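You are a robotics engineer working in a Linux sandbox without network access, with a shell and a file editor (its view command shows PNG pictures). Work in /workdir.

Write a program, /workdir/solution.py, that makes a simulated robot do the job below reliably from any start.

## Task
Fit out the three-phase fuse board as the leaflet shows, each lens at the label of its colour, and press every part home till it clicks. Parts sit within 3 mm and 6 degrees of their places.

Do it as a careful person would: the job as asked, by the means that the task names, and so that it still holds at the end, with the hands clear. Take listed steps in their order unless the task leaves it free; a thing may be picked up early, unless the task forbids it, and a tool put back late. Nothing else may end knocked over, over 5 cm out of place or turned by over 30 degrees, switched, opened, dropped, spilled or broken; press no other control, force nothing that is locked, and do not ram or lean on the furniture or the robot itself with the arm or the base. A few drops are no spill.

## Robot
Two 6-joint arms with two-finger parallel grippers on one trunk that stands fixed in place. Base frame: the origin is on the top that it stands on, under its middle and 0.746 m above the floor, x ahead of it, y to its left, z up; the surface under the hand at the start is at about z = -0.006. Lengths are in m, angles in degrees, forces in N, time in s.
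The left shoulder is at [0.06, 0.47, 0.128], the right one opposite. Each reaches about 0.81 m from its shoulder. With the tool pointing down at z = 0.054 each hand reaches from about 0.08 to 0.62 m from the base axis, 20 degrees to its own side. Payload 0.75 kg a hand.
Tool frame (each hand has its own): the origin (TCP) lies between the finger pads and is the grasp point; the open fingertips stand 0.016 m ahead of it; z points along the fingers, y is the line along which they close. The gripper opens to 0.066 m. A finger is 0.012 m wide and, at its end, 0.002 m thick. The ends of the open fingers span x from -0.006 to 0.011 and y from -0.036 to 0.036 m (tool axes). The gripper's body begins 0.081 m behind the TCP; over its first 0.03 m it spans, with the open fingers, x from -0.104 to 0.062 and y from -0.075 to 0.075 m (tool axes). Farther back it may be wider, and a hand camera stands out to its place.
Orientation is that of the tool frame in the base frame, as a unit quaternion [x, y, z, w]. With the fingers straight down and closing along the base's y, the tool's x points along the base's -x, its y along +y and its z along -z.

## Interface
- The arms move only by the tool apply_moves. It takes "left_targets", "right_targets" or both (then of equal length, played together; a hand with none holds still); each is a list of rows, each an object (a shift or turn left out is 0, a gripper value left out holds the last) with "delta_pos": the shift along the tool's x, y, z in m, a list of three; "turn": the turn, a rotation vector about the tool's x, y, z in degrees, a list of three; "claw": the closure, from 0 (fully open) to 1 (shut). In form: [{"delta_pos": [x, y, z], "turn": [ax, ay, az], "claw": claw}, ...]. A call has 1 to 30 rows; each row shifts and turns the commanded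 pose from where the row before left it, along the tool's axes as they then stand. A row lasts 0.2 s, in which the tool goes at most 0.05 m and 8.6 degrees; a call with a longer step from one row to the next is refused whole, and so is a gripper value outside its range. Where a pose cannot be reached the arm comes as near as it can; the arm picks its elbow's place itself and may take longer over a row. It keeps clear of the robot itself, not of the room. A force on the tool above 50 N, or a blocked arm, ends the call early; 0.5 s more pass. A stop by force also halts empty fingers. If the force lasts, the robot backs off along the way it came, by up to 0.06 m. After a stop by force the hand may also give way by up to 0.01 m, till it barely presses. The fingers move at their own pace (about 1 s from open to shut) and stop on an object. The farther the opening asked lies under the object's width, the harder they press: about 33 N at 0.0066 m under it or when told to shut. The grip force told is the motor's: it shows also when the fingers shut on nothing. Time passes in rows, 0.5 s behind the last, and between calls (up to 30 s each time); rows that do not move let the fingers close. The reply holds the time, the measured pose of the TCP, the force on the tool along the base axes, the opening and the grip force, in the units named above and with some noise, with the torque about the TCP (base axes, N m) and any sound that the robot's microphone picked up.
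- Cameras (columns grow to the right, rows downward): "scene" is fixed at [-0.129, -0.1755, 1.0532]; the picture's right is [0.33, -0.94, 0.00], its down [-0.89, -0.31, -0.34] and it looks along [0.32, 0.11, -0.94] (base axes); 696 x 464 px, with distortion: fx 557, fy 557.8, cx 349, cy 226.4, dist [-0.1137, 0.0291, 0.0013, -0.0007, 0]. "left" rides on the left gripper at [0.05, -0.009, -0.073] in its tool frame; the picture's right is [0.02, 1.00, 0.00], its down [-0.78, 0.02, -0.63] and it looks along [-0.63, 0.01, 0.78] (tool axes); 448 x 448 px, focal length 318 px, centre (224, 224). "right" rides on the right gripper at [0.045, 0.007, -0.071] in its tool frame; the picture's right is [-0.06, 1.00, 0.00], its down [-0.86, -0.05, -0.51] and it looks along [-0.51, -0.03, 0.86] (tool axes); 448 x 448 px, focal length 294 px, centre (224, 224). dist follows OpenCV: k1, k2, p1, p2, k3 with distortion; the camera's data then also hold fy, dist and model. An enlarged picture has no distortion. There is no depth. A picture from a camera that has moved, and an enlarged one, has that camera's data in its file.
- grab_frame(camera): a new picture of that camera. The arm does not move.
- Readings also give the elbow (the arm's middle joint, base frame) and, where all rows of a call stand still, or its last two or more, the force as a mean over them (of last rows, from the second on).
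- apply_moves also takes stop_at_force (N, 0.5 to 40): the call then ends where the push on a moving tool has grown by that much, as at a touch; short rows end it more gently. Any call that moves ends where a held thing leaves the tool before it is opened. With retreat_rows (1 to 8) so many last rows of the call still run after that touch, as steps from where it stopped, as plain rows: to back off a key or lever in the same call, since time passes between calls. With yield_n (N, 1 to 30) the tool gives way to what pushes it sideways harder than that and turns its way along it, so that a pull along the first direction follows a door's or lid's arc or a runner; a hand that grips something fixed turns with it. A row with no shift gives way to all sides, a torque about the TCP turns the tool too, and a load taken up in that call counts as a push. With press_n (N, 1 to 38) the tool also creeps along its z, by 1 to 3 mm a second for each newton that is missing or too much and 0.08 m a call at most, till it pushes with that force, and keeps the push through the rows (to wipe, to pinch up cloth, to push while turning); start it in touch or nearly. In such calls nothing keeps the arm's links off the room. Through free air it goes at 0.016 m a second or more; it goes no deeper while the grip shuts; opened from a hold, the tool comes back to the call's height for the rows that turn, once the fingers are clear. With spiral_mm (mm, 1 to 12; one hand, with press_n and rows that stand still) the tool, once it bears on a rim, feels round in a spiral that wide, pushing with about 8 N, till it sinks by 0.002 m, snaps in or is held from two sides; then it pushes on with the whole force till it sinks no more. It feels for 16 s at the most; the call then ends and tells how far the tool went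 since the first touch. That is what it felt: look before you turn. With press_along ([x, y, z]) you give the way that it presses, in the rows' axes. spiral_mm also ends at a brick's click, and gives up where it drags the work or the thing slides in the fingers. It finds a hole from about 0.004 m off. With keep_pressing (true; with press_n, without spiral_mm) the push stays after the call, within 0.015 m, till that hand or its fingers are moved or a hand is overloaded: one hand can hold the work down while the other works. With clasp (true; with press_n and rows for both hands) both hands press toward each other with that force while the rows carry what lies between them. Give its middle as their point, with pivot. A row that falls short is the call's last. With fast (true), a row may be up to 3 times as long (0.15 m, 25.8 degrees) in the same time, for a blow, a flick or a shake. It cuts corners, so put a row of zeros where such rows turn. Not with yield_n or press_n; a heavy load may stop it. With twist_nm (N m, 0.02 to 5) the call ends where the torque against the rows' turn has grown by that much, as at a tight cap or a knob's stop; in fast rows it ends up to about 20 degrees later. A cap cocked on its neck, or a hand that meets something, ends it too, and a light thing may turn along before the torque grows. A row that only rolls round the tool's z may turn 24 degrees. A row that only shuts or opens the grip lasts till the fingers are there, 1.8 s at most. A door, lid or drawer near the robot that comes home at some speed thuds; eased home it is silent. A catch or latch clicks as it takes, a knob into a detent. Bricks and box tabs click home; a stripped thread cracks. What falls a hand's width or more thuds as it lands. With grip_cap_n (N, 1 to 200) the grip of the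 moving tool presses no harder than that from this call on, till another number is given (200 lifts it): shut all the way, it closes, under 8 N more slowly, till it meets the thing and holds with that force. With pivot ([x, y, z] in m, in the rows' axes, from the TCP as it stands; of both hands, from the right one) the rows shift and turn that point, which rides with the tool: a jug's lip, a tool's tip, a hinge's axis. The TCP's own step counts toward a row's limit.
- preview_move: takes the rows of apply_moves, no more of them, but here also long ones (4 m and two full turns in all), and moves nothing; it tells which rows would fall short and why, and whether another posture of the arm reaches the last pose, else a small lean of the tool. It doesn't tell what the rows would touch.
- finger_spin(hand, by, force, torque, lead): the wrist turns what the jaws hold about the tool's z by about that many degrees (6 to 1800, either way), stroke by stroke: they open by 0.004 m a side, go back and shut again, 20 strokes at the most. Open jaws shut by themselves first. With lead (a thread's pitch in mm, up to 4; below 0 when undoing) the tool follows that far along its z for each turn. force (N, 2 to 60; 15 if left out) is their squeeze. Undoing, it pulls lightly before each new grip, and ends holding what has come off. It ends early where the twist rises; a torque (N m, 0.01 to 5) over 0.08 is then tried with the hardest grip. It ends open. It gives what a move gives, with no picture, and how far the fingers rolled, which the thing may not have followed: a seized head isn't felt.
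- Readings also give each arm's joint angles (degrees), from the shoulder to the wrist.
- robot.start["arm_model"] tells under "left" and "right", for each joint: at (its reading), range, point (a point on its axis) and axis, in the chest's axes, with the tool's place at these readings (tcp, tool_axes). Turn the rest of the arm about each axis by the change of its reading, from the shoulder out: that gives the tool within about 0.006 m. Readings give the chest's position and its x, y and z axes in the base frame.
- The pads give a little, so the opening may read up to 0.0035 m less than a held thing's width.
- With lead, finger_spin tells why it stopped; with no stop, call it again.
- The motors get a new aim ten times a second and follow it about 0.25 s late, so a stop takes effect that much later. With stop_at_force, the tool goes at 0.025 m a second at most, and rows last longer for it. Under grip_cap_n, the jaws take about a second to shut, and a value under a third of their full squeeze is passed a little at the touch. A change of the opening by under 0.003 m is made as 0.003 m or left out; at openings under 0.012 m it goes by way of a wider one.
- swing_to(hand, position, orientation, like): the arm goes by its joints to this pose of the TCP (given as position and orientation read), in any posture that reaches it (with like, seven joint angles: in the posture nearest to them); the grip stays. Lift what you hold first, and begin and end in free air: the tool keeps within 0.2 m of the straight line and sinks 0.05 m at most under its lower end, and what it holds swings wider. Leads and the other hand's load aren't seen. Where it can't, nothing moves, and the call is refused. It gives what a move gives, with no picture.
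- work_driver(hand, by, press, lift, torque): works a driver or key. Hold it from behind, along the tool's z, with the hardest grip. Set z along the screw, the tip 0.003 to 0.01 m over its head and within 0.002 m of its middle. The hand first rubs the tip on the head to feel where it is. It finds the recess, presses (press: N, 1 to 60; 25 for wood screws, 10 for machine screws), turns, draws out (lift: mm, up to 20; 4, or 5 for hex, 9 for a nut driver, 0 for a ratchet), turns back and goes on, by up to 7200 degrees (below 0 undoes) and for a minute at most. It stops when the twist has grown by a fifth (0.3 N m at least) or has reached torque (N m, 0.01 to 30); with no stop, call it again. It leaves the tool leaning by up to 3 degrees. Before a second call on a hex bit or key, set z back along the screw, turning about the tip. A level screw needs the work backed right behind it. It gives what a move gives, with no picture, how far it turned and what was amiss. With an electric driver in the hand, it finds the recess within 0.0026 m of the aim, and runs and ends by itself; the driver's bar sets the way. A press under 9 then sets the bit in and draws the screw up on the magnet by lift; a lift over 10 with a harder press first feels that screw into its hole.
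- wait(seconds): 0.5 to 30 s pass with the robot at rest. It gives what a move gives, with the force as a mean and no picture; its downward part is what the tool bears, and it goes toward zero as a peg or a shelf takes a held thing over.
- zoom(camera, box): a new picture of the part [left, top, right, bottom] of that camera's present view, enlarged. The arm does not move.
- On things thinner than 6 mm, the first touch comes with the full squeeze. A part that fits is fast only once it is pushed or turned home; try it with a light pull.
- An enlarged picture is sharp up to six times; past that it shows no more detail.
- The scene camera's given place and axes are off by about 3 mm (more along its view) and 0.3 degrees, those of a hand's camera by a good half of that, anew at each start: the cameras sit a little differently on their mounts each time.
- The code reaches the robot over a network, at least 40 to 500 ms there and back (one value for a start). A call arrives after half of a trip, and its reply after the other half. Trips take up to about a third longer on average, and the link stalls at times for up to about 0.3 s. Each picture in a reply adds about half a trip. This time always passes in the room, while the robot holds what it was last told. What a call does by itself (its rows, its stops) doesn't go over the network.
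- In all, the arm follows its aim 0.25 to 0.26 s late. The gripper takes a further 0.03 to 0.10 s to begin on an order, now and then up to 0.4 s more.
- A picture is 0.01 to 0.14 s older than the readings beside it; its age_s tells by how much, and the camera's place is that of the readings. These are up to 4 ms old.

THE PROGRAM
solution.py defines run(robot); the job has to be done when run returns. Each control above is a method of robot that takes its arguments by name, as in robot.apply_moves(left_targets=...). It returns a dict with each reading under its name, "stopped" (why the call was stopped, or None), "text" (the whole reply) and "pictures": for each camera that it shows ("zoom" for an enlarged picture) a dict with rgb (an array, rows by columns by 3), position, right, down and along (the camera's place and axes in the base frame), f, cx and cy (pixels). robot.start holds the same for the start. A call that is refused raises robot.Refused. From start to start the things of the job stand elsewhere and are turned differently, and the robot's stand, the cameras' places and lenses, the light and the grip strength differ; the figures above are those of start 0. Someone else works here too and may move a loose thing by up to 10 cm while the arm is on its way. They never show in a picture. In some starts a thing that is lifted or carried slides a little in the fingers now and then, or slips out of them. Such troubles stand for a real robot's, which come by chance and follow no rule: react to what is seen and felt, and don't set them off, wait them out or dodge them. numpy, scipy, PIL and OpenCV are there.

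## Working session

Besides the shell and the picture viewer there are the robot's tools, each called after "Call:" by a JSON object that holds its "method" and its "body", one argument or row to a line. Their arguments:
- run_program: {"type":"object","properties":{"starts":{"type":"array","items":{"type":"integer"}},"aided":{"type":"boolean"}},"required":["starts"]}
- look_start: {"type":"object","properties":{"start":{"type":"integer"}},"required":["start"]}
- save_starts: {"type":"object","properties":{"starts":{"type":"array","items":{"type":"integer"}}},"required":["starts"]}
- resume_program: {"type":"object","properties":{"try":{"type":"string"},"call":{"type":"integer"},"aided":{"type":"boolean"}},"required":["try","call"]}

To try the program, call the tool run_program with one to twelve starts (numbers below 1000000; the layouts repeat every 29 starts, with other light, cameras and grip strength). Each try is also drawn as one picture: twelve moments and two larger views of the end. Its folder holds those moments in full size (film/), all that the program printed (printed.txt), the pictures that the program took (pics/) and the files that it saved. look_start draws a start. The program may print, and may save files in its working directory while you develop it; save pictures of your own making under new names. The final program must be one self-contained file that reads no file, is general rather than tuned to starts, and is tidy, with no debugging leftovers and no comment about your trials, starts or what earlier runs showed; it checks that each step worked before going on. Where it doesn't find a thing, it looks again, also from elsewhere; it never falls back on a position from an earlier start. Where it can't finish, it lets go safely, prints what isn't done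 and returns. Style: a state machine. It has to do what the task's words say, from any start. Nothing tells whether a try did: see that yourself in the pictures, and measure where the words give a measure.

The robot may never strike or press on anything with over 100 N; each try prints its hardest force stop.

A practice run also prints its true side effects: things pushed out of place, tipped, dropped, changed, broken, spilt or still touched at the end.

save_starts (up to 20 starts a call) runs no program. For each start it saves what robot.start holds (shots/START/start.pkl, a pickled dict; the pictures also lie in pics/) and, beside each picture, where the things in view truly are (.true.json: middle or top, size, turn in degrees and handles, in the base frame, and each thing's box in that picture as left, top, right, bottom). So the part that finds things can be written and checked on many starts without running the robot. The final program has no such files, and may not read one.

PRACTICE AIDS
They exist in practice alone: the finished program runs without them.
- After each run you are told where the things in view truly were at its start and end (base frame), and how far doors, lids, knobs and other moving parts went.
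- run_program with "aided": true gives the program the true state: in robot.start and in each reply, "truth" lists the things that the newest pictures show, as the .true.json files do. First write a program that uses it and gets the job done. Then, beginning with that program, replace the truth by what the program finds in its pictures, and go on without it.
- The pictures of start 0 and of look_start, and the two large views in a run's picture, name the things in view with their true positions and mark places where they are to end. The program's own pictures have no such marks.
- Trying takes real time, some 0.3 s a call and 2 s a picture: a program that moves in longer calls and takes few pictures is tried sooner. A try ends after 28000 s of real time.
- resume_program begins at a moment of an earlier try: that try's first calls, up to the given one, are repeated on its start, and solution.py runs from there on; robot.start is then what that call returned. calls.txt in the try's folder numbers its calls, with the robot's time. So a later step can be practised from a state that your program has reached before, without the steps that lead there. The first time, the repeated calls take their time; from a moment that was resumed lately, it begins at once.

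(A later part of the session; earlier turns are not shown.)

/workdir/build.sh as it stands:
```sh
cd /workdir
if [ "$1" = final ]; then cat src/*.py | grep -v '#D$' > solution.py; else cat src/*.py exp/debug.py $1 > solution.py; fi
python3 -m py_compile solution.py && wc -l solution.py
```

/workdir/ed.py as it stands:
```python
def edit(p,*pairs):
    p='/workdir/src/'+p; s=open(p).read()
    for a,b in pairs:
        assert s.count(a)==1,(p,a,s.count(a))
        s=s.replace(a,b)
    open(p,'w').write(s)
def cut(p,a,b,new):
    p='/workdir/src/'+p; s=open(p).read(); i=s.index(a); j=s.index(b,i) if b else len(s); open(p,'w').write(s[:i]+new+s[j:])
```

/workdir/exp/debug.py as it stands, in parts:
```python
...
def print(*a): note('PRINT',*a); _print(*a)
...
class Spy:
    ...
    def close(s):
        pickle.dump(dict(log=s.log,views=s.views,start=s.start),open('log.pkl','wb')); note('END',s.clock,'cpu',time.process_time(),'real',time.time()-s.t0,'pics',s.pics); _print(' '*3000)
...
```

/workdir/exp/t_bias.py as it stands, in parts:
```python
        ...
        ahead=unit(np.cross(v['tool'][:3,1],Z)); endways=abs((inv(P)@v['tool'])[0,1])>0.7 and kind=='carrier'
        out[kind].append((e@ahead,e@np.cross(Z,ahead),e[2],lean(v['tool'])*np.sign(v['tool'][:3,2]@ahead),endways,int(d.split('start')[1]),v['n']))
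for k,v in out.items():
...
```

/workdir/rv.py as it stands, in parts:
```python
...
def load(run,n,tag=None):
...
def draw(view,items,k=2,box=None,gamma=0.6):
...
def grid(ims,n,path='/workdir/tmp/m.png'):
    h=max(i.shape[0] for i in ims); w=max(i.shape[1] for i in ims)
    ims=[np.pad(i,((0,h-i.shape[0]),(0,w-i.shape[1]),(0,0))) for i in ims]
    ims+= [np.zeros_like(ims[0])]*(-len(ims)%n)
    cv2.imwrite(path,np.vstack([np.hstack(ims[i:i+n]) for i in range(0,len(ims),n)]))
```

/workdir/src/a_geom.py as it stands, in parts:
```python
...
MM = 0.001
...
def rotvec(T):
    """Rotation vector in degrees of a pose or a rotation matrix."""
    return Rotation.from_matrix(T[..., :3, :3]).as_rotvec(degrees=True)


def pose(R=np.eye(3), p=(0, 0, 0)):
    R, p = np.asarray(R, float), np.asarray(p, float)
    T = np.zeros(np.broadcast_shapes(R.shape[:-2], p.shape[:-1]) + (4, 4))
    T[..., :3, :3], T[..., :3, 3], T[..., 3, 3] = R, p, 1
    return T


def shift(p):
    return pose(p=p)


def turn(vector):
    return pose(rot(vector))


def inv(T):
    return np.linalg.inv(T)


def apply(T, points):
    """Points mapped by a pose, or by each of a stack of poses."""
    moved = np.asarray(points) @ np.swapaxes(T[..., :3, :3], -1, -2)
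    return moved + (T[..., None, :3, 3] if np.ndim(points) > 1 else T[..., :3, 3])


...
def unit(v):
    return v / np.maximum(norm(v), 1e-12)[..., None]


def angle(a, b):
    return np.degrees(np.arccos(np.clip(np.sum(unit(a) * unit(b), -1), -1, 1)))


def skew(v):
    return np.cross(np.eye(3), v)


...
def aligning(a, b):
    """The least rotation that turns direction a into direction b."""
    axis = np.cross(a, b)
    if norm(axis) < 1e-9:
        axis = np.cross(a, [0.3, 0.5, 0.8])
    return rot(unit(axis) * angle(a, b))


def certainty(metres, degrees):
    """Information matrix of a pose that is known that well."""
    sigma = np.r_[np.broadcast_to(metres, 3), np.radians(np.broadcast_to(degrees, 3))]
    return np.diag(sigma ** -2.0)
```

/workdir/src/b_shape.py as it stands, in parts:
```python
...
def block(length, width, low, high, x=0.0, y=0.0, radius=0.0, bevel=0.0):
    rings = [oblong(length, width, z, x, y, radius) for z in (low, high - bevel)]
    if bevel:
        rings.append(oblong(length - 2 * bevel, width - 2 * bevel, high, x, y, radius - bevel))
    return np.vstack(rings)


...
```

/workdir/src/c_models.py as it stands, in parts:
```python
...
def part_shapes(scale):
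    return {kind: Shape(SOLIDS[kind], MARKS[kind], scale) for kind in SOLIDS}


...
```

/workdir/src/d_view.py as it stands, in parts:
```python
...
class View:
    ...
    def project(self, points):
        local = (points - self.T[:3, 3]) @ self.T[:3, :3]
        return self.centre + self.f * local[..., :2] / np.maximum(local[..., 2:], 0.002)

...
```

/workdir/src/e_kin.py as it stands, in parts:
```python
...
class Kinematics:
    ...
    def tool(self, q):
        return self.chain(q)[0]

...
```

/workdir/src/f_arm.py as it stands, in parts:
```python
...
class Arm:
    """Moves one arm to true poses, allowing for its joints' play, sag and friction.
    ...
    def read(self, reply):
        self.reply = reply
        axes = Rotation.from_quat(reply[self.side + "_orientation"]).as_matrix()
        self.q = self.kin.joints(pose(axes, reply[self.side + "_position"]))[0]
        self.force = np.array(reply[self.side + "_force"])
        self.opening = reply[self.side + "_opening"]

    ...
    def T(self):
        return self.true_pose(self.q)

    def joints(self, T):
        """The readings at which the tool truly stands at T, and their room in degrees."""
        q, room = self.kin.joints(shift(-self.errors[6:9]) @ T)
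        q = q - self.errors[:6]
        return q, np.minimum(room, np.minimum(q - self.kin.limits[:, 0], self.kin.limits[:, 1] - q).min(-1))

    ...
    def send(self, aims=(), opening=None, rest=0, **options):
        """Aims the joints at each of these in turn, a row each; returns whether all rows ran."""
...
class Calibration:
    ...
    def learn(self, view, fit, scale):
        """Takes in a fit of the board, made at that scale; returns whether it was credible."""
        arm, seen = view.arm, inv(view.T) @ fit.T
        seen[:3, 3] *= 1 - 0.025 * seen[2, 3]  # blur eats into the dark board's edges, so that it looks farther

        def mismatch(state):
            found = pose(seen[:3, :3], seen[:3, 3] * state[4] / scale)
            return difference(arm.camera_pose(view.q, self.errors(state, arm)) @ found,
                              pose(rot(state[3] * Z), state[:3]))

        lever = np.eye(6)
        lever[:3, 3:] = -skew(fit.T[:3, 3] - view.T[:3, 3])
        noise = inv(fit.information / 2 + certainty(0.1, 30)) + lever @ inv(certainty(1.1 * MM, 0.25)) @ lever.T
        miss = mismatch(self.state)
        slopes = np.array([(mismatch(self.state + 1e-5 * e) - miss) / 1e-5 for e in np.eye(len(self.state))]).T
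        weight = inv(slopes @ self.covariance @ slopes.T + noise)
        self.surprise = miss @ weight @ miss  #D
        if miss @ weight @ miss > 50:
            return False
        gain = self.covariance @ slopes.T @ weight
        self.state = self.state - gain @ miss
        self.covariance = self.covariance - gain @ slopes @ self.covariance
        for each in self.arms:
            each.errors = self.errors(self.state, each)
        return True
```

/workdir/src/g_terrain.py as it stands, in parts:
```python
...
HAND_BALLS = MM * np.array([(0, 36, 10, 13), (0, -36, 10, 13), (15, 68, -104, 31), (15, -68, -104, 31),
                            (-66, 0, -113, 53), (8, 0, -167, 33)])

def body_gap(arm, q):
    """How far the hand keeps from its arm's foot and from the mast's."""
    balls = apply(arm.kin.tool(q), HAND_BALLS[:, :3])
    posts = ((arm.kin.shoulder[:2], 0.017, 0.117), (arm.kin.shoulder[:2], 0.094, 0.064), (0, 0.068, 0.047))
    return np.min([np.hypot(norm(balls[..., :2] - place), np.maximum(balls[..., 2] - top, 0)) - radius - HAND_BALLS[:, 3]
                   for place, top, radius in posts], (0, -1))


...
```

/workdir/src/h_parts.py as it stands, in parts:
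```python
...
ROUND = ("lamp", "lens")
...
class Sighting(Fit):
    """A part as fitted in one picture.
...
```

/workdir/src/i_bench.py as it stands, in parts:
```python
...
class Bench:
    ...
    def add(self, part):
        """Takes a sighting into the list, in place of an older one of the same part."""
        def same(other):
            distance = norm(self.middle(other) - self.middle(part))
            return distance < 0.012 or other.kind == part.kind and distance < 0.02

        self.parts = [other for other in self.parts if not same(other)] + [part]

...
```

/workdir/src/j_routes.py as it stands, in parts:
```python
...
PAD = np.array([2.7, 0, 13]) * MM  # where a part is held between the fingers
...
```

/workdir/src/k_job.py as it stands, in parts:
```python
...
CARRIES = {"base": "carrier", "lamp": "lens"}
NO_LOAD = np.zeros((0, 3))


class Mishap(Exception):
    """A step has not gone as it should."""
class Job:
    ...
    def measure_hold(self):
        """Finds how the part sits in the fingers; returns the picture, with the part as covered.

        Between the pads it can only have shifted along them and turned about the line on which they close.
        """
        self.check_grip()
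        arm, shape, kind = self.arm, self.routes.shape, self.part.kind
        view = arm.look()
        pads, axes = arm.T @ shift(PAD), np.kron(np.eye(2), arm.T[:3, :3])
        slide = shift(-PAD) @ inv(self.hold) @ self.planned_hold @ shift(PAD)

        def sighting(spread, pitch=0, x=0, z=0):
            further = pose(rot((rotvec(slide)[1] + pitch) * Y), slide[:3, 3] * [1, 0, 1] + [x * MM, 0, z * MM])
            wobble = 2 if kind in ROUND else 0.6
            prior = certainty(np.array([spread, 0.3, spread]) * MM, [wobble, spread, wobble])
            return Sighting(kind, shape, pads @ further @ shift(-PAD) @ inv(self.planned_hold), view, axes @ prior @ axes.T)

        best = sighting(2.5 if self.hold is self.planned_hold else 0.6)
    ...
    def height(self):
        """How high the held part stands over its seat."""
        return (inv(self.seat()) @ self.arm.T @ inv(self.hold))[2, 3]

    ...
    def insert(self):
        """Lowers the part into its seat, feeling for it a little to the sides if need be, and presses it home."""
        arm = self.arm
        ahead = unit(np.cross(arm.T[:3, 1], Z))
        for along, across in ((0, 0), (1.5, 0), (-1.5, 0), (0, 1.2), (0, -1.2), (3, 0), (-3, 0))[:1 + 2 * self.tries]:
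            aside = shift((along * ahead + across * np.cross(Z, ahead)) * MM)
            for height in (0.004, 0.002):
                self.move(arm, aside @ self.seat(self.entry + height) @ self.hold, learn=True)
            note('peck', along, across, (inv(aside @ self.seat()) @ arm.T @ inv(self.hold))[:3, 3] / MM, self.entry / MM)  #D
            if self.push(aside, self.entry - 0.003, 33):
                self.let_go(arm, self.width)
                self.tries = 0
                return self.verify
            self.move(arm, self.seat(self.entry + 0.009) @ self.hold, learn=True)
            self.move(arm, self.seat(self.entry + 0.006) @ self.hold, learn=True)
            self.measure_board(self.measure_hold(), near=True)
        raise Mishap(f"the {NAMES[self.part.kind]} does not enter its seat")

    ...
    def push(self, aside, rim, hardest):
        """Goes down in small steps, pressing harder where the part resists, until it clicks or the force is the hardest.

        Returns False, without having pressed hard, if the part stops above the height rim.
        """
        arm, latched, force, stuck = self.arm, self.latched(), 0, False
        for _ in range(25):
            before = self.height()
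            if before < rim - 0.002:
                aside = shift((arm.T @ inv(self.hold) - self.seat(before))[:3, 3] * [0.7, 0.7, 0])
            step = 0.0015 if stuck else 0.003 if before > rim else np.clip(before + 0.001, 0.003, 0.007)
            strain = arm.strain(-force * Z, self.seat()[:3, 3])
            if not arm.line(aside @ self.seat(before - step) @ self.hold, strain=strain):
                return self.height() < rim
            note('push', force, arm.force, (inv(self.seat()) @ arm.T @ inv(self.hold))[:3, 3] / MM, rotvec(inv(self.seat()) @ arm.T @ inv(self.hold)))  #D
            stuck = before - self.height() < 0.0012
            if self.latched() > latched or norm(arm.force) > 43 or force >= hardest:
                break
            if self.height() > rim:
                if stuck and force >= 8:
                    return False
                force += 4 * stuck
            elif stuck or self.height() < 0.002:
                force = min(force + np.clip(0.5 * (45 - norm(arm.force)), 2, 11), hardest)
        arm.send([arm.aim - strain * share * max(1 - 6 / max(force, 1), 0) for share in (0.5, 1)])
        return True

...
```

```bash
cd /workdir && python3 - <<'EOF'
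s=open('exp/t_bias.py').read()
s=s.replace("int(d.split('start')[1]),v['n']))","int(d.split('start')[1]),v['n'],int(d.split('/')[-1][:3]),t['tilt']))")
open('exp/t_bias.py','w').write(s)
EOF
python3 exp/t_bias.py 015 016 >/dev/null; cat > exp/t_roll.py <<'EOF'
import sys; sys.path.insert(0,'/workdir')
from rv import *
o=pickle.load(open('/workdir/tmp/bias.pkl','rb'))
kind=sys.argv[1]
V=[(0.6,0.6,0.3,(0,)),(1.5,0.6,0.3,(0,)),(3,0.6,0.3,(0,)),(3,1,0.5,(0,)),(3,1,0.5,(0,-5,5)),(6,1,0.5,(0,-5,5))]
res=[]
for r in o[kind]:
    if r[4]: continue
    v,rec=load(f'{r[7]:03d}_{r[5]}',r[6],'board'); sh=part_shapes(rec['cal'][4])[kind]; P=rec['items'][1]; tool=rec['tool']
    pads=tool@shift(PAD); H=inv(pads)@P; y=H[:3,1]*np.sign(H[1,1]); H=pose(aligning(y,Y))@H; H[1,3]=0
    axes=np.kron(np.eye(2),tool[:3,:3]); ahead=unit(np.cross(tool[:3,1],Z)); row=[]
    lever=np.eye(6); lever[:3,3:]=skew((pads@H)[:3,3]-pads[:3,3])
    for roll,yaw,lat,rolls in V:
        prior=axes@certainty(np.array([1,lat,1])*MM,[roll,1,yaw])@axes.T
        if roll>0.6: prior=lever.T@prior@lever
        c=[Sighting(kind,sh,pads@turn(a*X)@H,v,prior) for a in rolls]
        b=max(c,key=lambda s:s.score+0.02*(s is c[0]))
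        d=(apply(b.T,sh.middle)-apply(P,sh.middle))/MM
        row.append((r[0]+d@ahead,r[1]+d@np.cross(Z,ahead),angle(b.T[:3,2],Z)-r[8],b.score,rotvec(inv(pads)@b.T@inv(H))[0]))
    res.append(row)
    if abs(r[1])>1.6: print(r[5],r[6],r[8],np.array(row)[:,1],np.array(row)[:,4],np.array(row)[[0,-1],3])
res=np.array(res)
for i,w in enumerate(V): print(w,'mean',res[:,i].mean(0),'sd',res[:,i].std(0))
EOF
python3 exp/t_roll.py base & python3 exp/t_roll.py carrier > tmp/c.txt; wait; cat tmp/c.txt
```

```text
3 82 1 [-1.77 -1.61 -1.56 -1.53 -1.53 -1.51] [-0.41 -1.19 -1.46 -1.56 -1.56 -1.66] [0.94 0.95]
43 165 1 [-1.74 -1.71 -1.7  -1.7  -1.7  -1.7 ] [-0.19 -0.33 -0.38 -0.37 -0.37 -0.38] [0.97 0.97]
45 142 9 [-2.33 -1.19 -0.61 -0.61 -0.61 -0.62] [-0.97 -5.85 -8.87 -8.87 -8.87 -8.95] [0.71 0.97]
45 151 9 [-2.91 -1.79 -1.22 -1.22 -1.22 -1.17] [-0.92 -5.89 -8.94 -8.94 -8.94 -9.28] [0.71 0.98]
45 160 9 [-2.42 -1.34 -0.76 -0.76 -0.76 -0.73] [-0.87 -5.81 -8.97 -8.98 -8.98 -9.22] [0.73 0.99]
45 169 9 [-2.16 -1.09 -0.51 -0.51 -0.51 -0.49] [-0.86 -5.8  -8.96 -8.97 -8.97 -9.17] [0.74 0.98]
47 99 0 [-1.7  -1.74 -1.74 -1.77 -1.77 -1.77] [-0.02  0.17  0.19  0.28  0.28  0.29] [0.93 0.93]
(0.6, 0.6, 0.3, (0,)) mean [-0.07 -0.26 -1.09  0.93  0.06] sd [0.62 0.83 2.46 0.07 0.61]
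(1.5, 0.6, 0.3, (0,)) mean [-0.07 -0.21 -0.46  0.95 -0.18] sd [0.62 0.66 1.26 0.03 2.17]
(3, 0.6, 0.3, (0,)) mean [-0.07 -0.17 -0.07  0.96 -0.4 ] sd [0.62 0.64 0.59 0.02 3.02]
(3, 1, 0.5, (0,)) mean [-0.07 -0.16 -0.07  0.96 -0.4 ] sd [0.62 0.64 0.58 0.02 3.03]
(3, 1, 0.5, (0, -5, 5)) mean [-0.07 -0.16 -0.07  0.96 -0.4 ] sd [0.62 0.64 0.58 0.02 3.03]
(6, 1, 0.5, (0, -5, 5)) mean [-0.07 -0.16  0.01  0.96 -0.42] sd [0.62 0.64 0.51 0.02 3.17]
(0.6, 0.6, 0.3, (0,)) mean [-0.36  0.08 -0.87  0.9   0.01] sd [0.67 0.57 2.22 0.06 0.16]
(1.5, 0.6, 0.3, (0,)) mean [-0.36  0.08 -0.77  0.91  0.04] sd [0.67 0.58 2.2  0.06 0.67]
(3, 0.6, 0.3, (0,)) mean [-0.36  0.08 -0.7   0.91  0.06] sd [0.68 0.58 2.21 0.06 0.85]
(3, 1, 0.5, (0,)) mean [-0.36  0.08 -0.71  0.91  0.05] sd [0.68 0.58 2.19 0.06 0.81]
(3, 1, 0.5, (0, -5, 5)) mean [-0.36  0.08 -0.7   0.91  0.06] sd [0.68 0.58 2.2  0.06 0.83]
(6, 1, 0.5, (0, -5, 5)) mean [-0.36  0.08 -0.69  0.91  0.07] sd [0.68 0.58 2.2  0.06 0.88]
```

```bash
cd /workdir && sed -i 's/^V=.*/V=[(0.6,0.6,0.3,(0,)),(2,1,0.4,(0,)),(5,1,0.4,(0,))]/; s/if abs(r\[1\])>1.6: print.*/if abs(row[-1][2])>3.5: print(r[7],r[5],r[6],"true",r[8],np.array(row)[-1])/' exp/t_roll.py; (python3 exp/t_roll.py lamp > tmp/a.txt; python3 exp/t_roll.py lens > tmp/b.txt) & python3 exp/t_roll.py carrier > tmp/c.txt; wait; cat tmp/a.txt tmp/b.txt tmp/c.txt
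```

```text
(0.6, 0.6, 0.3, (0,)) mean [-0.5   0.19 -0.01  0.85  0.01] sd [0.72 0.53 0.8  0.04 0.33]
(2, 1, 0.4, (0,)) mean [-0.5   0.19 -0.06  0.85 -0.01] sd [0.72 0.55 0.78 0.04 0.73]
(5, 1, 0.4, (0,)) mean [-0.5   0.19 -0.04  0.86 -0.02] sd [0.72 0.57 0.76 0.04 0.89]
15 28 456 true 4 [ 0.31  0.06 -3.79  1.   -0.01]
15 3 411 true 4 [-0.59 -0.44 -3.8   0.97  0.03]
15 5 627 true 5 [-1.96 -0.46 -4.17  1.    0.43]
(0.6, 0.6, 0.3, (0,)) mean [-0.94  0.05 -0.79  0.99  0.02] sd [0.6  0.52 1.14 0.02 0.06]
(2, 1, 0.4, (0,)) mean [-0.94  0.05 -0.75  0.99  0.01] sd [0.6  0.52 1.15 0.02 0.31]
(5, 1, 0.4, (0,)) mean [-0.94  0.05 -0.49  0.99  0.06] sd [0.59 0.52 1.22 0.02 0.95]
15 10 407 true 0 [-0.63 -0.41 11.25  0.76  2.2 ]
15 10 415 true 10 [-0.75 -0.48 -8.29  0.85  1.35]
15 10 425 true 8 [ 0.06 -0.05 -3.76  0.88 -0.02]
15 11 361 true 10 [ 1.77  0.29 -5.77  0.82 -0.37]
15 5 412 true 7 [-1.18 -1.4  -6.56  0.9   0.  ]
15 5 420 true 6 [-0.64 -1.42 -5.62  0.87  0.05]
15 5 428 true 5 [-0.94 -1.19 -4.54  0.87 -0.11]
15 5 438 true 4 [-1.11 -1.41 -3.66  0.85 -0.12]
15 5 447 true 4 [-0.7   0.1  -3.6   0.9  -0.15]
15 5 455 true 4 [-0.74  0.44 -3.7   0.88 -0.2 ]
(0.6, 0.6, 0.3, (0,)) mean [-0.36  0.08 -0.87  0.9   0.01] sd [0.67 0.57 2.22 0.06 0.16]
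(2, 1, 0.4, (0,)) mean [-0.36  0.08 -0.74  0.91  0.04] sd [0.68 0.58 2.19 0.06 0.74]
(5, 1, 0.4, (0,)) mean [-0.36  0.08 -0.69  0.91  0.06] sd [0.68 0.58 2.2  0.06 0.87]
```

```bash
cd /workdir && grep -n -B14 -A3 -m1 "^41[0-2] t.*STATE insert" runs/015_start5/log.txt | grep -E "hold|closed|at " | cut -c1-100;  python3 - <<'EOF'
from rv import *
ims=[]
for run,n in (('015_5',412),('015_11',361),('016_49',442)):
    v,r=load(run,n,'board'); sh=part_shapes(r['cal'][4])['carrier']; c=v.project(apply(r['items'][1],sh.middle))
    ims.append(draw(v,[(sh,r['items'][1])],k=1.7,gamma=1.2,box=(c+[0,15],135)))
grid(ims,3)
EOF
```

```text
408-  at [-0.6 -0.0 -1.3] [-0.03 0.23 0.43] [-0.6 -1.6 4.1]
409-  closed 16.8 17.4
411-  hold 0.93 [0.7 0.0 1.2] [0.01 0.36 -0.04] -0.56
415-  hold 0.88 [0.5 0.1 6.3] [0.07 -0.01 0.01] -0.56
417-  hold 0.9 [0.5 0.1 6.4] [0.05 -0.03 0.02] -0.56
```

View /workdir/tmp/m.png

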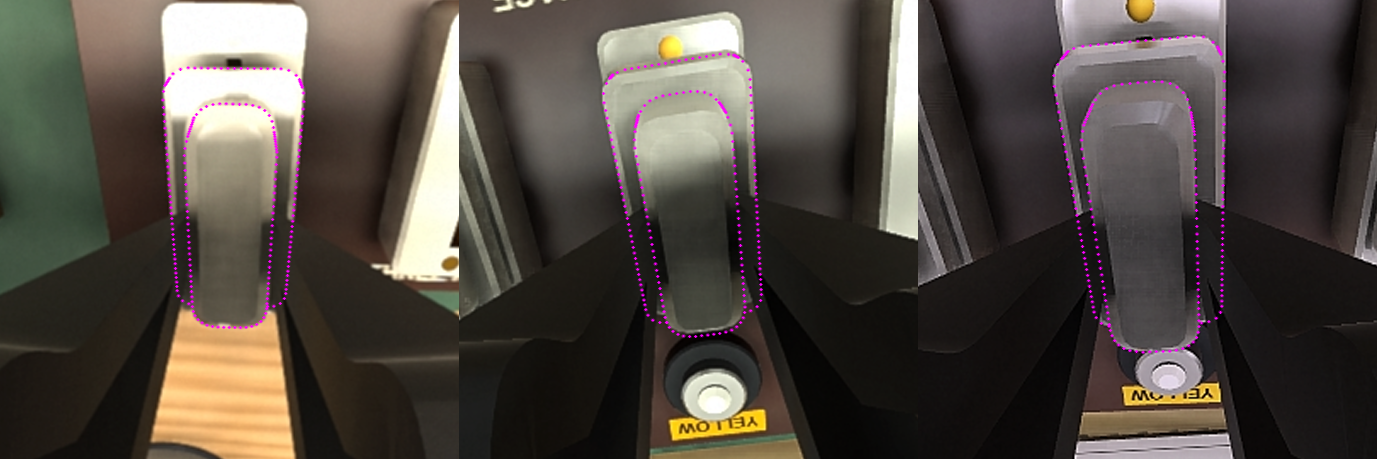

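```bash
cd /workdir && cat > exp/t_pitch.py <<'EOF'
import sys; sys.path.insert(0,'/workdir')
from rv import *
o=pickle.load(open('/workdir/tmp/bias.pkl','rb'))
kind=sys.argv[1]
V=[(1,1,1),(2.5,2.5,1),(5,2.5,1),(10,2.5,1),(10,2.5,2)]
res=[]
for r in o[kind]:
    v,rec=load(f'{r[7]:03d}_{r[5]}',r[6],'board'); sh=part_shapes(rec['cal'][4])[kind]; P=rec['items'][1]; tool=rec['tool']
    pads=tool@shift(PAD); H=inv(pads)@P; y=H[:3,1]*np.sign(H[1,1])
    if r[4]: continue
    axes=np.kron(np.eye(2),tool[:3,:3]); ahead=unit(np.cross(tool[:3,1],Z)); row=[]
    lever=np.eye(6); lever[:3,3:]=skew((pads@H)[:3,3]-pads[:3,3])
    for pitch,sp,rep in V:
        prior=lever.T@axes@certainty(np.array([sp,0.4,sp])*MM,[4,pitch,1])@axes.T@lever
        T=P
        for _ in range(rep): b=Sighting(kind,sh,T,v,prior,expected=P); T=b.T
        d=(apply(b.T,sh.middle)-apply(P,sh.middle))/MM
        row.append((r[0]+d@ahead,r[1]+d@np.cross(Z,ahead),r[2]+d[2],angle(b.T[:3,2],Z)-r[8],b.score))
    res.append(row)
    if np.abs(np.array(row)[:,3]).max()>3.5: print(r[7],r[5],r[6],r[8],np.array(row)[:,3],np.array(row)[[0,-1],4])
res=np.array(res)
for i,w in enumerate(V): print(w,'mean',res[:,i].mean(0),'sd',res[:,i].std(0))
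EOF
python3 exp/t_pitch.py lens > tmp/b.txt & python3 exp/t_pitch.py carrier; wait; cat tmp/b.txt | tail -12
```

```text
15 10 398 0 [0.36 1.54 2.69 4.58 4.58] [0.69 0.75]
15 10 407 0 [11.13 11.45 11.78 11.93 11.95] [0.75 0.76]
15 10 415 10 [-9.19 -7.69 -6.66 -6.42 -6.42] [0.84 0.86]
15 10 425 8 [-3.77 -1.74 -0.29  0.07  0.07] [0.88 0.93]
15 11 361 10 [-5.76 -5.12 -3.07  0.75  3.36] [0.82 0.9 ]
15 5 412 7 [-6.56 -6.46 -6.36 -6.31 -6.31] [0.9 0.9]
15 5 420 6 [-5.55 -5.58 -5.39 -5.15 -5.15] [0.87 0.88]
15 5 428 5 [-4.58 -4.27 -3.82 -3.28 -3.26] [0.87 0.87]
15 5 438 4 [-3.61 -3.35 -2.99 -2.64 -2.64] [0.85 0.85]
15 5 447 4 [-3.64 -2.22 -0.68 -0.27 -0.26] [0.9  0.93]
15 5 455 4 [-3.78 -2.55 -1.14 -0.72 -0.71] [0.88 0.9 ]
(1, 1, 1) mean [-0.36  0.08  0.75 -0.73  0.91] sd [0.68 0.58 0.65 2.22 0.06]
(2.5, 2.5, 1) mean [-0.38  0.08  0.82 -0.38  0.91] sd [0.68 0.58 0.76 2.1  0.06]
(5, 2.5, 1) mean [-0.39  0.08  0.84 -0.13  0.91] sd [0.68 0.58 0.76 2.02 0.06]
(10, 2.5, 1) mean [-0.38  0.08  0.83  0.03  0.91] sd [0.69 0.58 0.74 2.03 0.06]
(10, 2.5, 2) mean [-0.38  0.08  0.81  0.04  0.91] sd [0.69 0.58 0.74 2.05 0.06]
15 8 493 1 [0.39 0.53 1.13 2.8  4.74] [1. 1.]
15 8 528 0 [0.57 0.97 1.61 3.48 3.56] [0.98 0.98]
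16 40 427 0 [0.52 0.83 1.87 5.24 5.23] [1. 1.]
16 40 444 1 [-0.02  0.17  0.83  2.14  3.93] [1. 1.]
16 40 469 0 [1.29 1.51 2.4  6.9  7.31] [1. 1.]
16 41 443 1 [0.24 0.52 1.39 4.77 4.82] [1. 1.]
16 7 497 0 [1.63 0.92 1.05 4.78 4.8 ] [0.95 0.96]
(1, 1, 1) mean [-0.94  0.07  1.85 -0.58  0.99] sd [0.6  0.53 0.71 1.21 0.02]
(2.5, 2.5, 1) mean [-0.92  0.07  1.86 -0.44  0.99] sd [0.59 0.54 0.72 1.23 0.02]
(5, 2.5, 1) mean [-0.82  0.07  1.79  0.05  0.99] sd [0.58 0.53 0.71 1.37 0.02]
(10, 2.5, 1) mean [-0.69  0.07  1.71  1.09  0.99] sd [0.61 0.53 0.72 1.99 0.02]
(10, 2.5, 2) mean [-0.69  0.07  1.72  1.06  0.99] sd [0.59 0.53 0.73 2.04 0.02]
```

```bash
cd /workdir && grep -c awkwardness src/j_routes.py && cat > tmp/e1.py <<'EOF'
from ed import *
edit('k_job.py',
('''        Between the pads it can only have shifted along them and turned about the line on which they close.
''','''        It can have shifted along the pads, turned about the line on which they close and rocked a little on their tips.
'''),
('''            wobble = 2 if kind in ROUND else 0.6
            prior = certainty(np.array([spread, 0.3, spread]) * MM, [wobble, spread, wobble])
            return Sighting(kind, shape, pads @ further @ shift(-PAD) @ inv(self.planned_hold), view, axes @ prior @ axes.T)
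''','''            T = pads @ further @ shift(-PAD) @ inv(self.planned_hold)
            prior = certainty(np.array([spread, 0.35, spread]) * MM, [3, 1.5 * spread, 2] if kind in ROUND else [5, 2.5 * spread, 1])
            at_pads = axes.T @ lever(pads[:3, 3] - T[:3, 3])
            return Sighting(kind, shape, T, view, at_pads.T @ prior @ at_pads)
'''),
('''        for along, across in ((0, 0), (1.5, 0), (-1.5, 0), (0, 1.2), (0, -1.2), (3, 0), (-3, 0))[:1 + 2 * self.tries]:
''','''        for along, across in FEELING[:3 + 2 * self.tries]:
'''),
('''NO_LOAD = np.zeros((0, 3))
''','''NO_LOAD = np.zeros((0, 3))
# Where a part feels for its seat, in mm away from the hand's camera and across.
FEELING = ((-0.3, 0), (-1.7, 0), (1.2, 0), (-0.3, -1.3), (-0.3, 1.3), (-3, 0), (2.6, 0), (-1.5, -1.5), (1, 1.5))
'''))
edit('a_geom.py',
('''def skew(v):
    return np.cross(np.eye(3), v)
''','''def lever(offset):
    """Maps a body's shift and turn to those of its point that lies at that offset."""
    return np.block([[np.eye(3), np.cross(offset, np.eye(3))], [np.zeros((3, 3)), np.eye(3)]])
'''))
edit('f_arm.py',
('''        lever = np.eye(6)
        lever[:3, 3:] = -skew(fit.T[:3, 3] - view.T[:3, 3])
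        noise = inv(fit.information / 2 + certainty(0.1, 30)) + lever @ inv(certainty(1.1 * MM, 0.25)) @ lever.T
''','''        to_board = lever(fit.T[:3, 3] - view.T[:3, 3])
        noise = inv(fit.information / 2 + certainty(0.1, 30)) + to_board @ inv(certainty(1.1 * MM, 0.25)) @ to_board.T
'''))
EOF
PYTHONPATH=. python3 tmp/e1.py && grep -n skew src/*.py; python3 - <<'EOF'
from rv import *
v=np.array([1.,2,3]); w=np.array([.1,-.2,.05]); print(lever(v)@np.r_[0,0,0,w],np.cross(w,v), np.allclose(lever(v)[:3,3:],-np.cross(np.eye(3),v)))
EOF
bash build.sh; sed -n 112,124p runs/016_start47/log.txt | cut -c1-150; sed -n 462,470p runs/016_start47/log.txt | cut -c1-200; sed -n 494,512p runs/016_start50/log.txt | cut -c1-130
```

```text
2
[-0.7  -0.25  0.4   0.1  -0.2   0.05] [-0.7  -0.25  0.4 ] True
1950 solution.py
113 t208 STATE grasp
  pre [-0.4 0.4 -20.7]
  at [-0.65 -0.08 -0.17] [-0.14 -0.17 -0.02] [1.2 -0.1 3.4]
  closed 34.8 35.0
  [ 118 apply_moves ['stopped in row 6 (left hand): the held thing left the tool; the commanded pose is now the measured one']
  PRINT grasp: the left arm was stopped
118 t216 STATE recover
122 t221 STATE choose
  choose base 0 2.56 left [0.50 0.32 0.02] tilt 22.3 y(0,13)p10 lean 17.8
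122 t221 STATE approach
  refit 1 233.1 0.86 [1.2 2.8 -0.3] [1.7 -1.0 -0.4] 1.6
124 t226 STATE grasp
  pre [-0.7 -0.7 -18.8]
433 t678 STATE choose
  choose lens 1 1.02 right [0.20 -0.36 0.01] tilt 30.5 y(0,7)p10 lean 23.2
433 t678 STATE approach
  refit 1 60.6 1 [-0.9 -1.3 -2.0] [0.31 -0.34 0.09] 1.97
435 t684 STATE grasp
  pre [-1.2 -0.2 -20.9]
  [ 438 apply_moves ["right hand out of reach, approached as far as the arm can: row 2 (row 2: the arm would meet the robot's body; short by 0.007 m and 0.0 degrees)"]
  PRINT grasp: the right arm was stopped
438 t687 STATE recover
  board 0.9 2550.4 [0.09 -0.08 -0.72] [0.67 0.23 -0.07]
  miss 4.17 kin [3.6 -2.4 21.2] seen [3.3 -2.5 20.9] [-0.53 -0.68 0.04]
  hold 1 [2.7 0.1 1.8] [-0.13 0.34 -0.06] -0.86
  board 0.91 2513.9 [0.32 -0.06 -0.78] [0.64 0.21 -0.12]
  miss 1.9 kin [-0.7 1.5 12.7] seen [-0.7 1.8 13.7] [0.73 0.46 0.01]
478 t641 STATE insert
  peck 0 0 [-0.1 0.1 8.8] 7.57
  push 0 [-10.7 13.6 -0.5] [-0.2 0.9 4.0] [0.56 0.31 0.07]
  push 0 [11.1 -13.3 3.3] [0.2 0.7 4.1] [0.32 0.22 0.06]
  push 11.0 [2.4 -1.8 4.2] [0.1 0.8 3.9] [0.33 0.06 0.06]
  push 22.0 [-6.2 7.8 11.3] [0.0 1.4 3.1] [0.40 0.30 0.06]
  [ 485 apply_moves ['heard: snap']
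  push 33.0 [3.9 -4.8 19.7] [-0.2 1.9 -4.1] [0.97 0.23 -0.22]
  [ 486 apply_moves ['heard: pop']
488 t651 STATE verify
  board 0.94 2405.2 [0.17 0.23 -0.96] [0.72 0.07 -0.10]
  verify lens False 1 [-0.1 0.6 1.6]
489 t651 STATE press
  board 0.94 2603.8 [0.40 0.39 -0.29] [0.41 0.68 -0.01]
```

```bash
cd /workdir && cat > tmp/e1.py <<'EOF'
from ed import *
edit('k_job.py',
('''        arm.send([arm.aim - strain * share * max(1 - 6 / max(force, 1), 0) for share in (0.5, 1)])
''','''        overrun = max(before - step - self.height(), 0)
        ease = arm.joints(shift(-overrun * Z) @ arm.T)[0] - arm.q - strain * max(1 - 6 / max(force, 1), 0)
        arm.send([arm.aim + ease / 2, arm.aim + ease])
'''))
EOF
PYTHONPATH=. python3 tmp/e1.py; cat > exp/t_body.py <<'EOF'
import sys; sys.path.insert(0,'/workdir')
from rv import *
ok=[]
for d in sorted(glob.glob('/workdir/runs/01[3-9]_start*')+glob.glob('/workdir/runs/02*_start*')):
    if not os.path.exists(d+'/log.pkl'): continue
    L=pickle.load(open(d+'/log.pkl','rb'))
    class R: start=L['start']
    arms={s:Arm(R,s) for s in('left','right')}
    for n,(name,kw,r) in enumerate(L['log']):
        if name!='apply_moves': continue
        a=arms['left' if 'left_targets' in kw else 'right']; a.read(r); g=body_gap(a,a.q)/MM
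        T=a.kin.tool(a.q); c=apply(inv(T),np.r_[a.kin.shoulder[:2],0.09])/MM
        if "robot's body" in r['text']: print(d[-11:],n+1,a.side,f'gap {g:.0f}',(T[:3,3]-a.kin.shoulder*[1,1,0]).round(3)*1000,a.q.round(),'post in tool',c.round())
        elif g<10: ok.append((round(g),d[-11:],c.round()))
seen=set()
for o in sorted(ok,key=lambda o:o[0]):
    if o[1] not in seen: seen.add(o[1]); print('ok',*o)
EOF
python3 exp/t_body.py
```

```text
014_start16 534 right gap 30 [ 21. 171.  59.] [ 46. -42. 166.  43.  50. -63.] post in tool [ 135.   20. -110.]
016_start47 438 right gap 38 [131. 114.  36.] [ 65. -29. 161. -30.  44.  44.] post in tool [153. -18. -98.]
016_start49 486 right gap 10 [156. -18.  46.] [ -4. -27. 153.  -2.  55.  39.] post in tool [128. -92. -42.]
016_start49 493 right gap 5 [155. -22.  62.] [ -15.  -24.  148.    6.   64. -142.] post in tool [-107.  118.   -8.]
016_start49 500 right gap 12 [154. -18.  59.] [ -3. -29. 152.  -3.  59.  40.] post in tool [127. -90. -29.]
ok -3 016_start49 [ 82. 150. -45.]
ok 2 015_start28 [138.  37. -18.]
```

```bash
cd /workdir && sed -i "s/elif g<10: ok.append((round(g),d\[-11:\],c.round()))/elif a.q[2]>153: ok.append((-round(a.q[2]),d[-11:],a.q.round(),round(g),c.round()))/" exp/t_body.py && python3 exp/t_body.py | grep ^ok | head -12
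```

```text
ok -166 014_start16 [ 46. -42. 166.  43.  49. -63.] 28 [ 134.   20. -112.]
ok -164 /015_start5 [  42.  -15.  164.  102.   37. -142.] 27 [ 117.  103. -214.]
ok -163 016_start43 [ -47.  -19.  163.  -97.   30. -140.] 30 [ -94. -139. -211.]
ok -162 015_start10 [ -66.  -17.  162. -119.   18.  143.] 55 [ 152.  -70. -227.]
ok -161 016_start47 [ 65. -30. 161. -30.  44.  44.] 38 [152. -18. -98.]
ok -160 /014_start0 [  6.  -9. 160. -91.  44. 142.] 26 [ 106. -140. -204.]
ok -160 /015_start7 [ -21.   -5.  160. -129.   33.  141.] 64 [ 157.  -47. -264.]
ok -160 /016_start7 [ -21.   -5.  160. -129.   33.  140.] 64 [ 157.  -46. -264.]
ok -159 014_start14 [ -92.   -8.  159.  121.   29. -146.] 70 [ 152.   85. -253.]
ok -159 014_start28 [ -93.   -9.  159.  122.   27. -144.] 70 [ 156.   77. -250.]
ok -159 /014_start4 [ -93.   -8.  159.  124.   30. -146.] 72 [ 154.   80. -257.]
ok -159 /015_start1 [  93.   -8.  159. -123.   30.  149.] 69 [ 147.  -87. -254.]
```

```bash
cd /workdir && cat > tmp/e1.py <<'EOF'
from ed import *
edit('g_terrain.py',('''(-66, 0, -113, 53), (8, 0, -167, 33)])''','''(-66, 0, -113, 53), (8, 0, -167, 33), (45, 0, -105, 30)])'''))
EOF
PYTHONPATH=. python3 tmp/e1.py; sed -i "s/elif a.q\[2\]>153: ok.append((-round(a.q\[2\]),/elif g<14: ok.append((round(g),/" exp/t_body.py && python3 exp/t_body.py | cut -c1-60; bash build.sh
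```

```text
014_start16 534 right gap -10 [ 21. 171.  59.] [ 46. -42. 16
016_start47 438 right gap 0 [131. 114.  36.] [ 65. -29. 161.
016_start49 486 right gap 10 [156. -18.  46.] [ -4. -27. 153
016_start49 493 right gap 5 [155. -22.  62.] [ -15.  -24.  1
016_start49 500 right gap 12 [154. -18.  59.] [ -3. -29. 152
ok -12 014_start16 [ 46. -42. 166.  43.  49. -63.] -12 [ 134
ok -3 016_start49 [ 16. -10. 150. -20.  57. -34.] -3 [ 82. 1
ok 0 016_start47 [ 65. -29. 161. -31.  44.  45.] 0 [153. -19
ok 2 015_start28 [-12. -11. 150.  16.  66. -41.] 2 [138.  37
ok 8 /015_start2 [ 42. -29. 158.  -1.  49.  -3.] 8 [147.  11
ok 8 /015_start3 [-31. -26. 159. -13.  39.  10.] 8 [162.  15
ok 11 /016_start7 [ -2. -26. 157.  -3.  48.   1.] 11 [154.  
1952 solution.py
```

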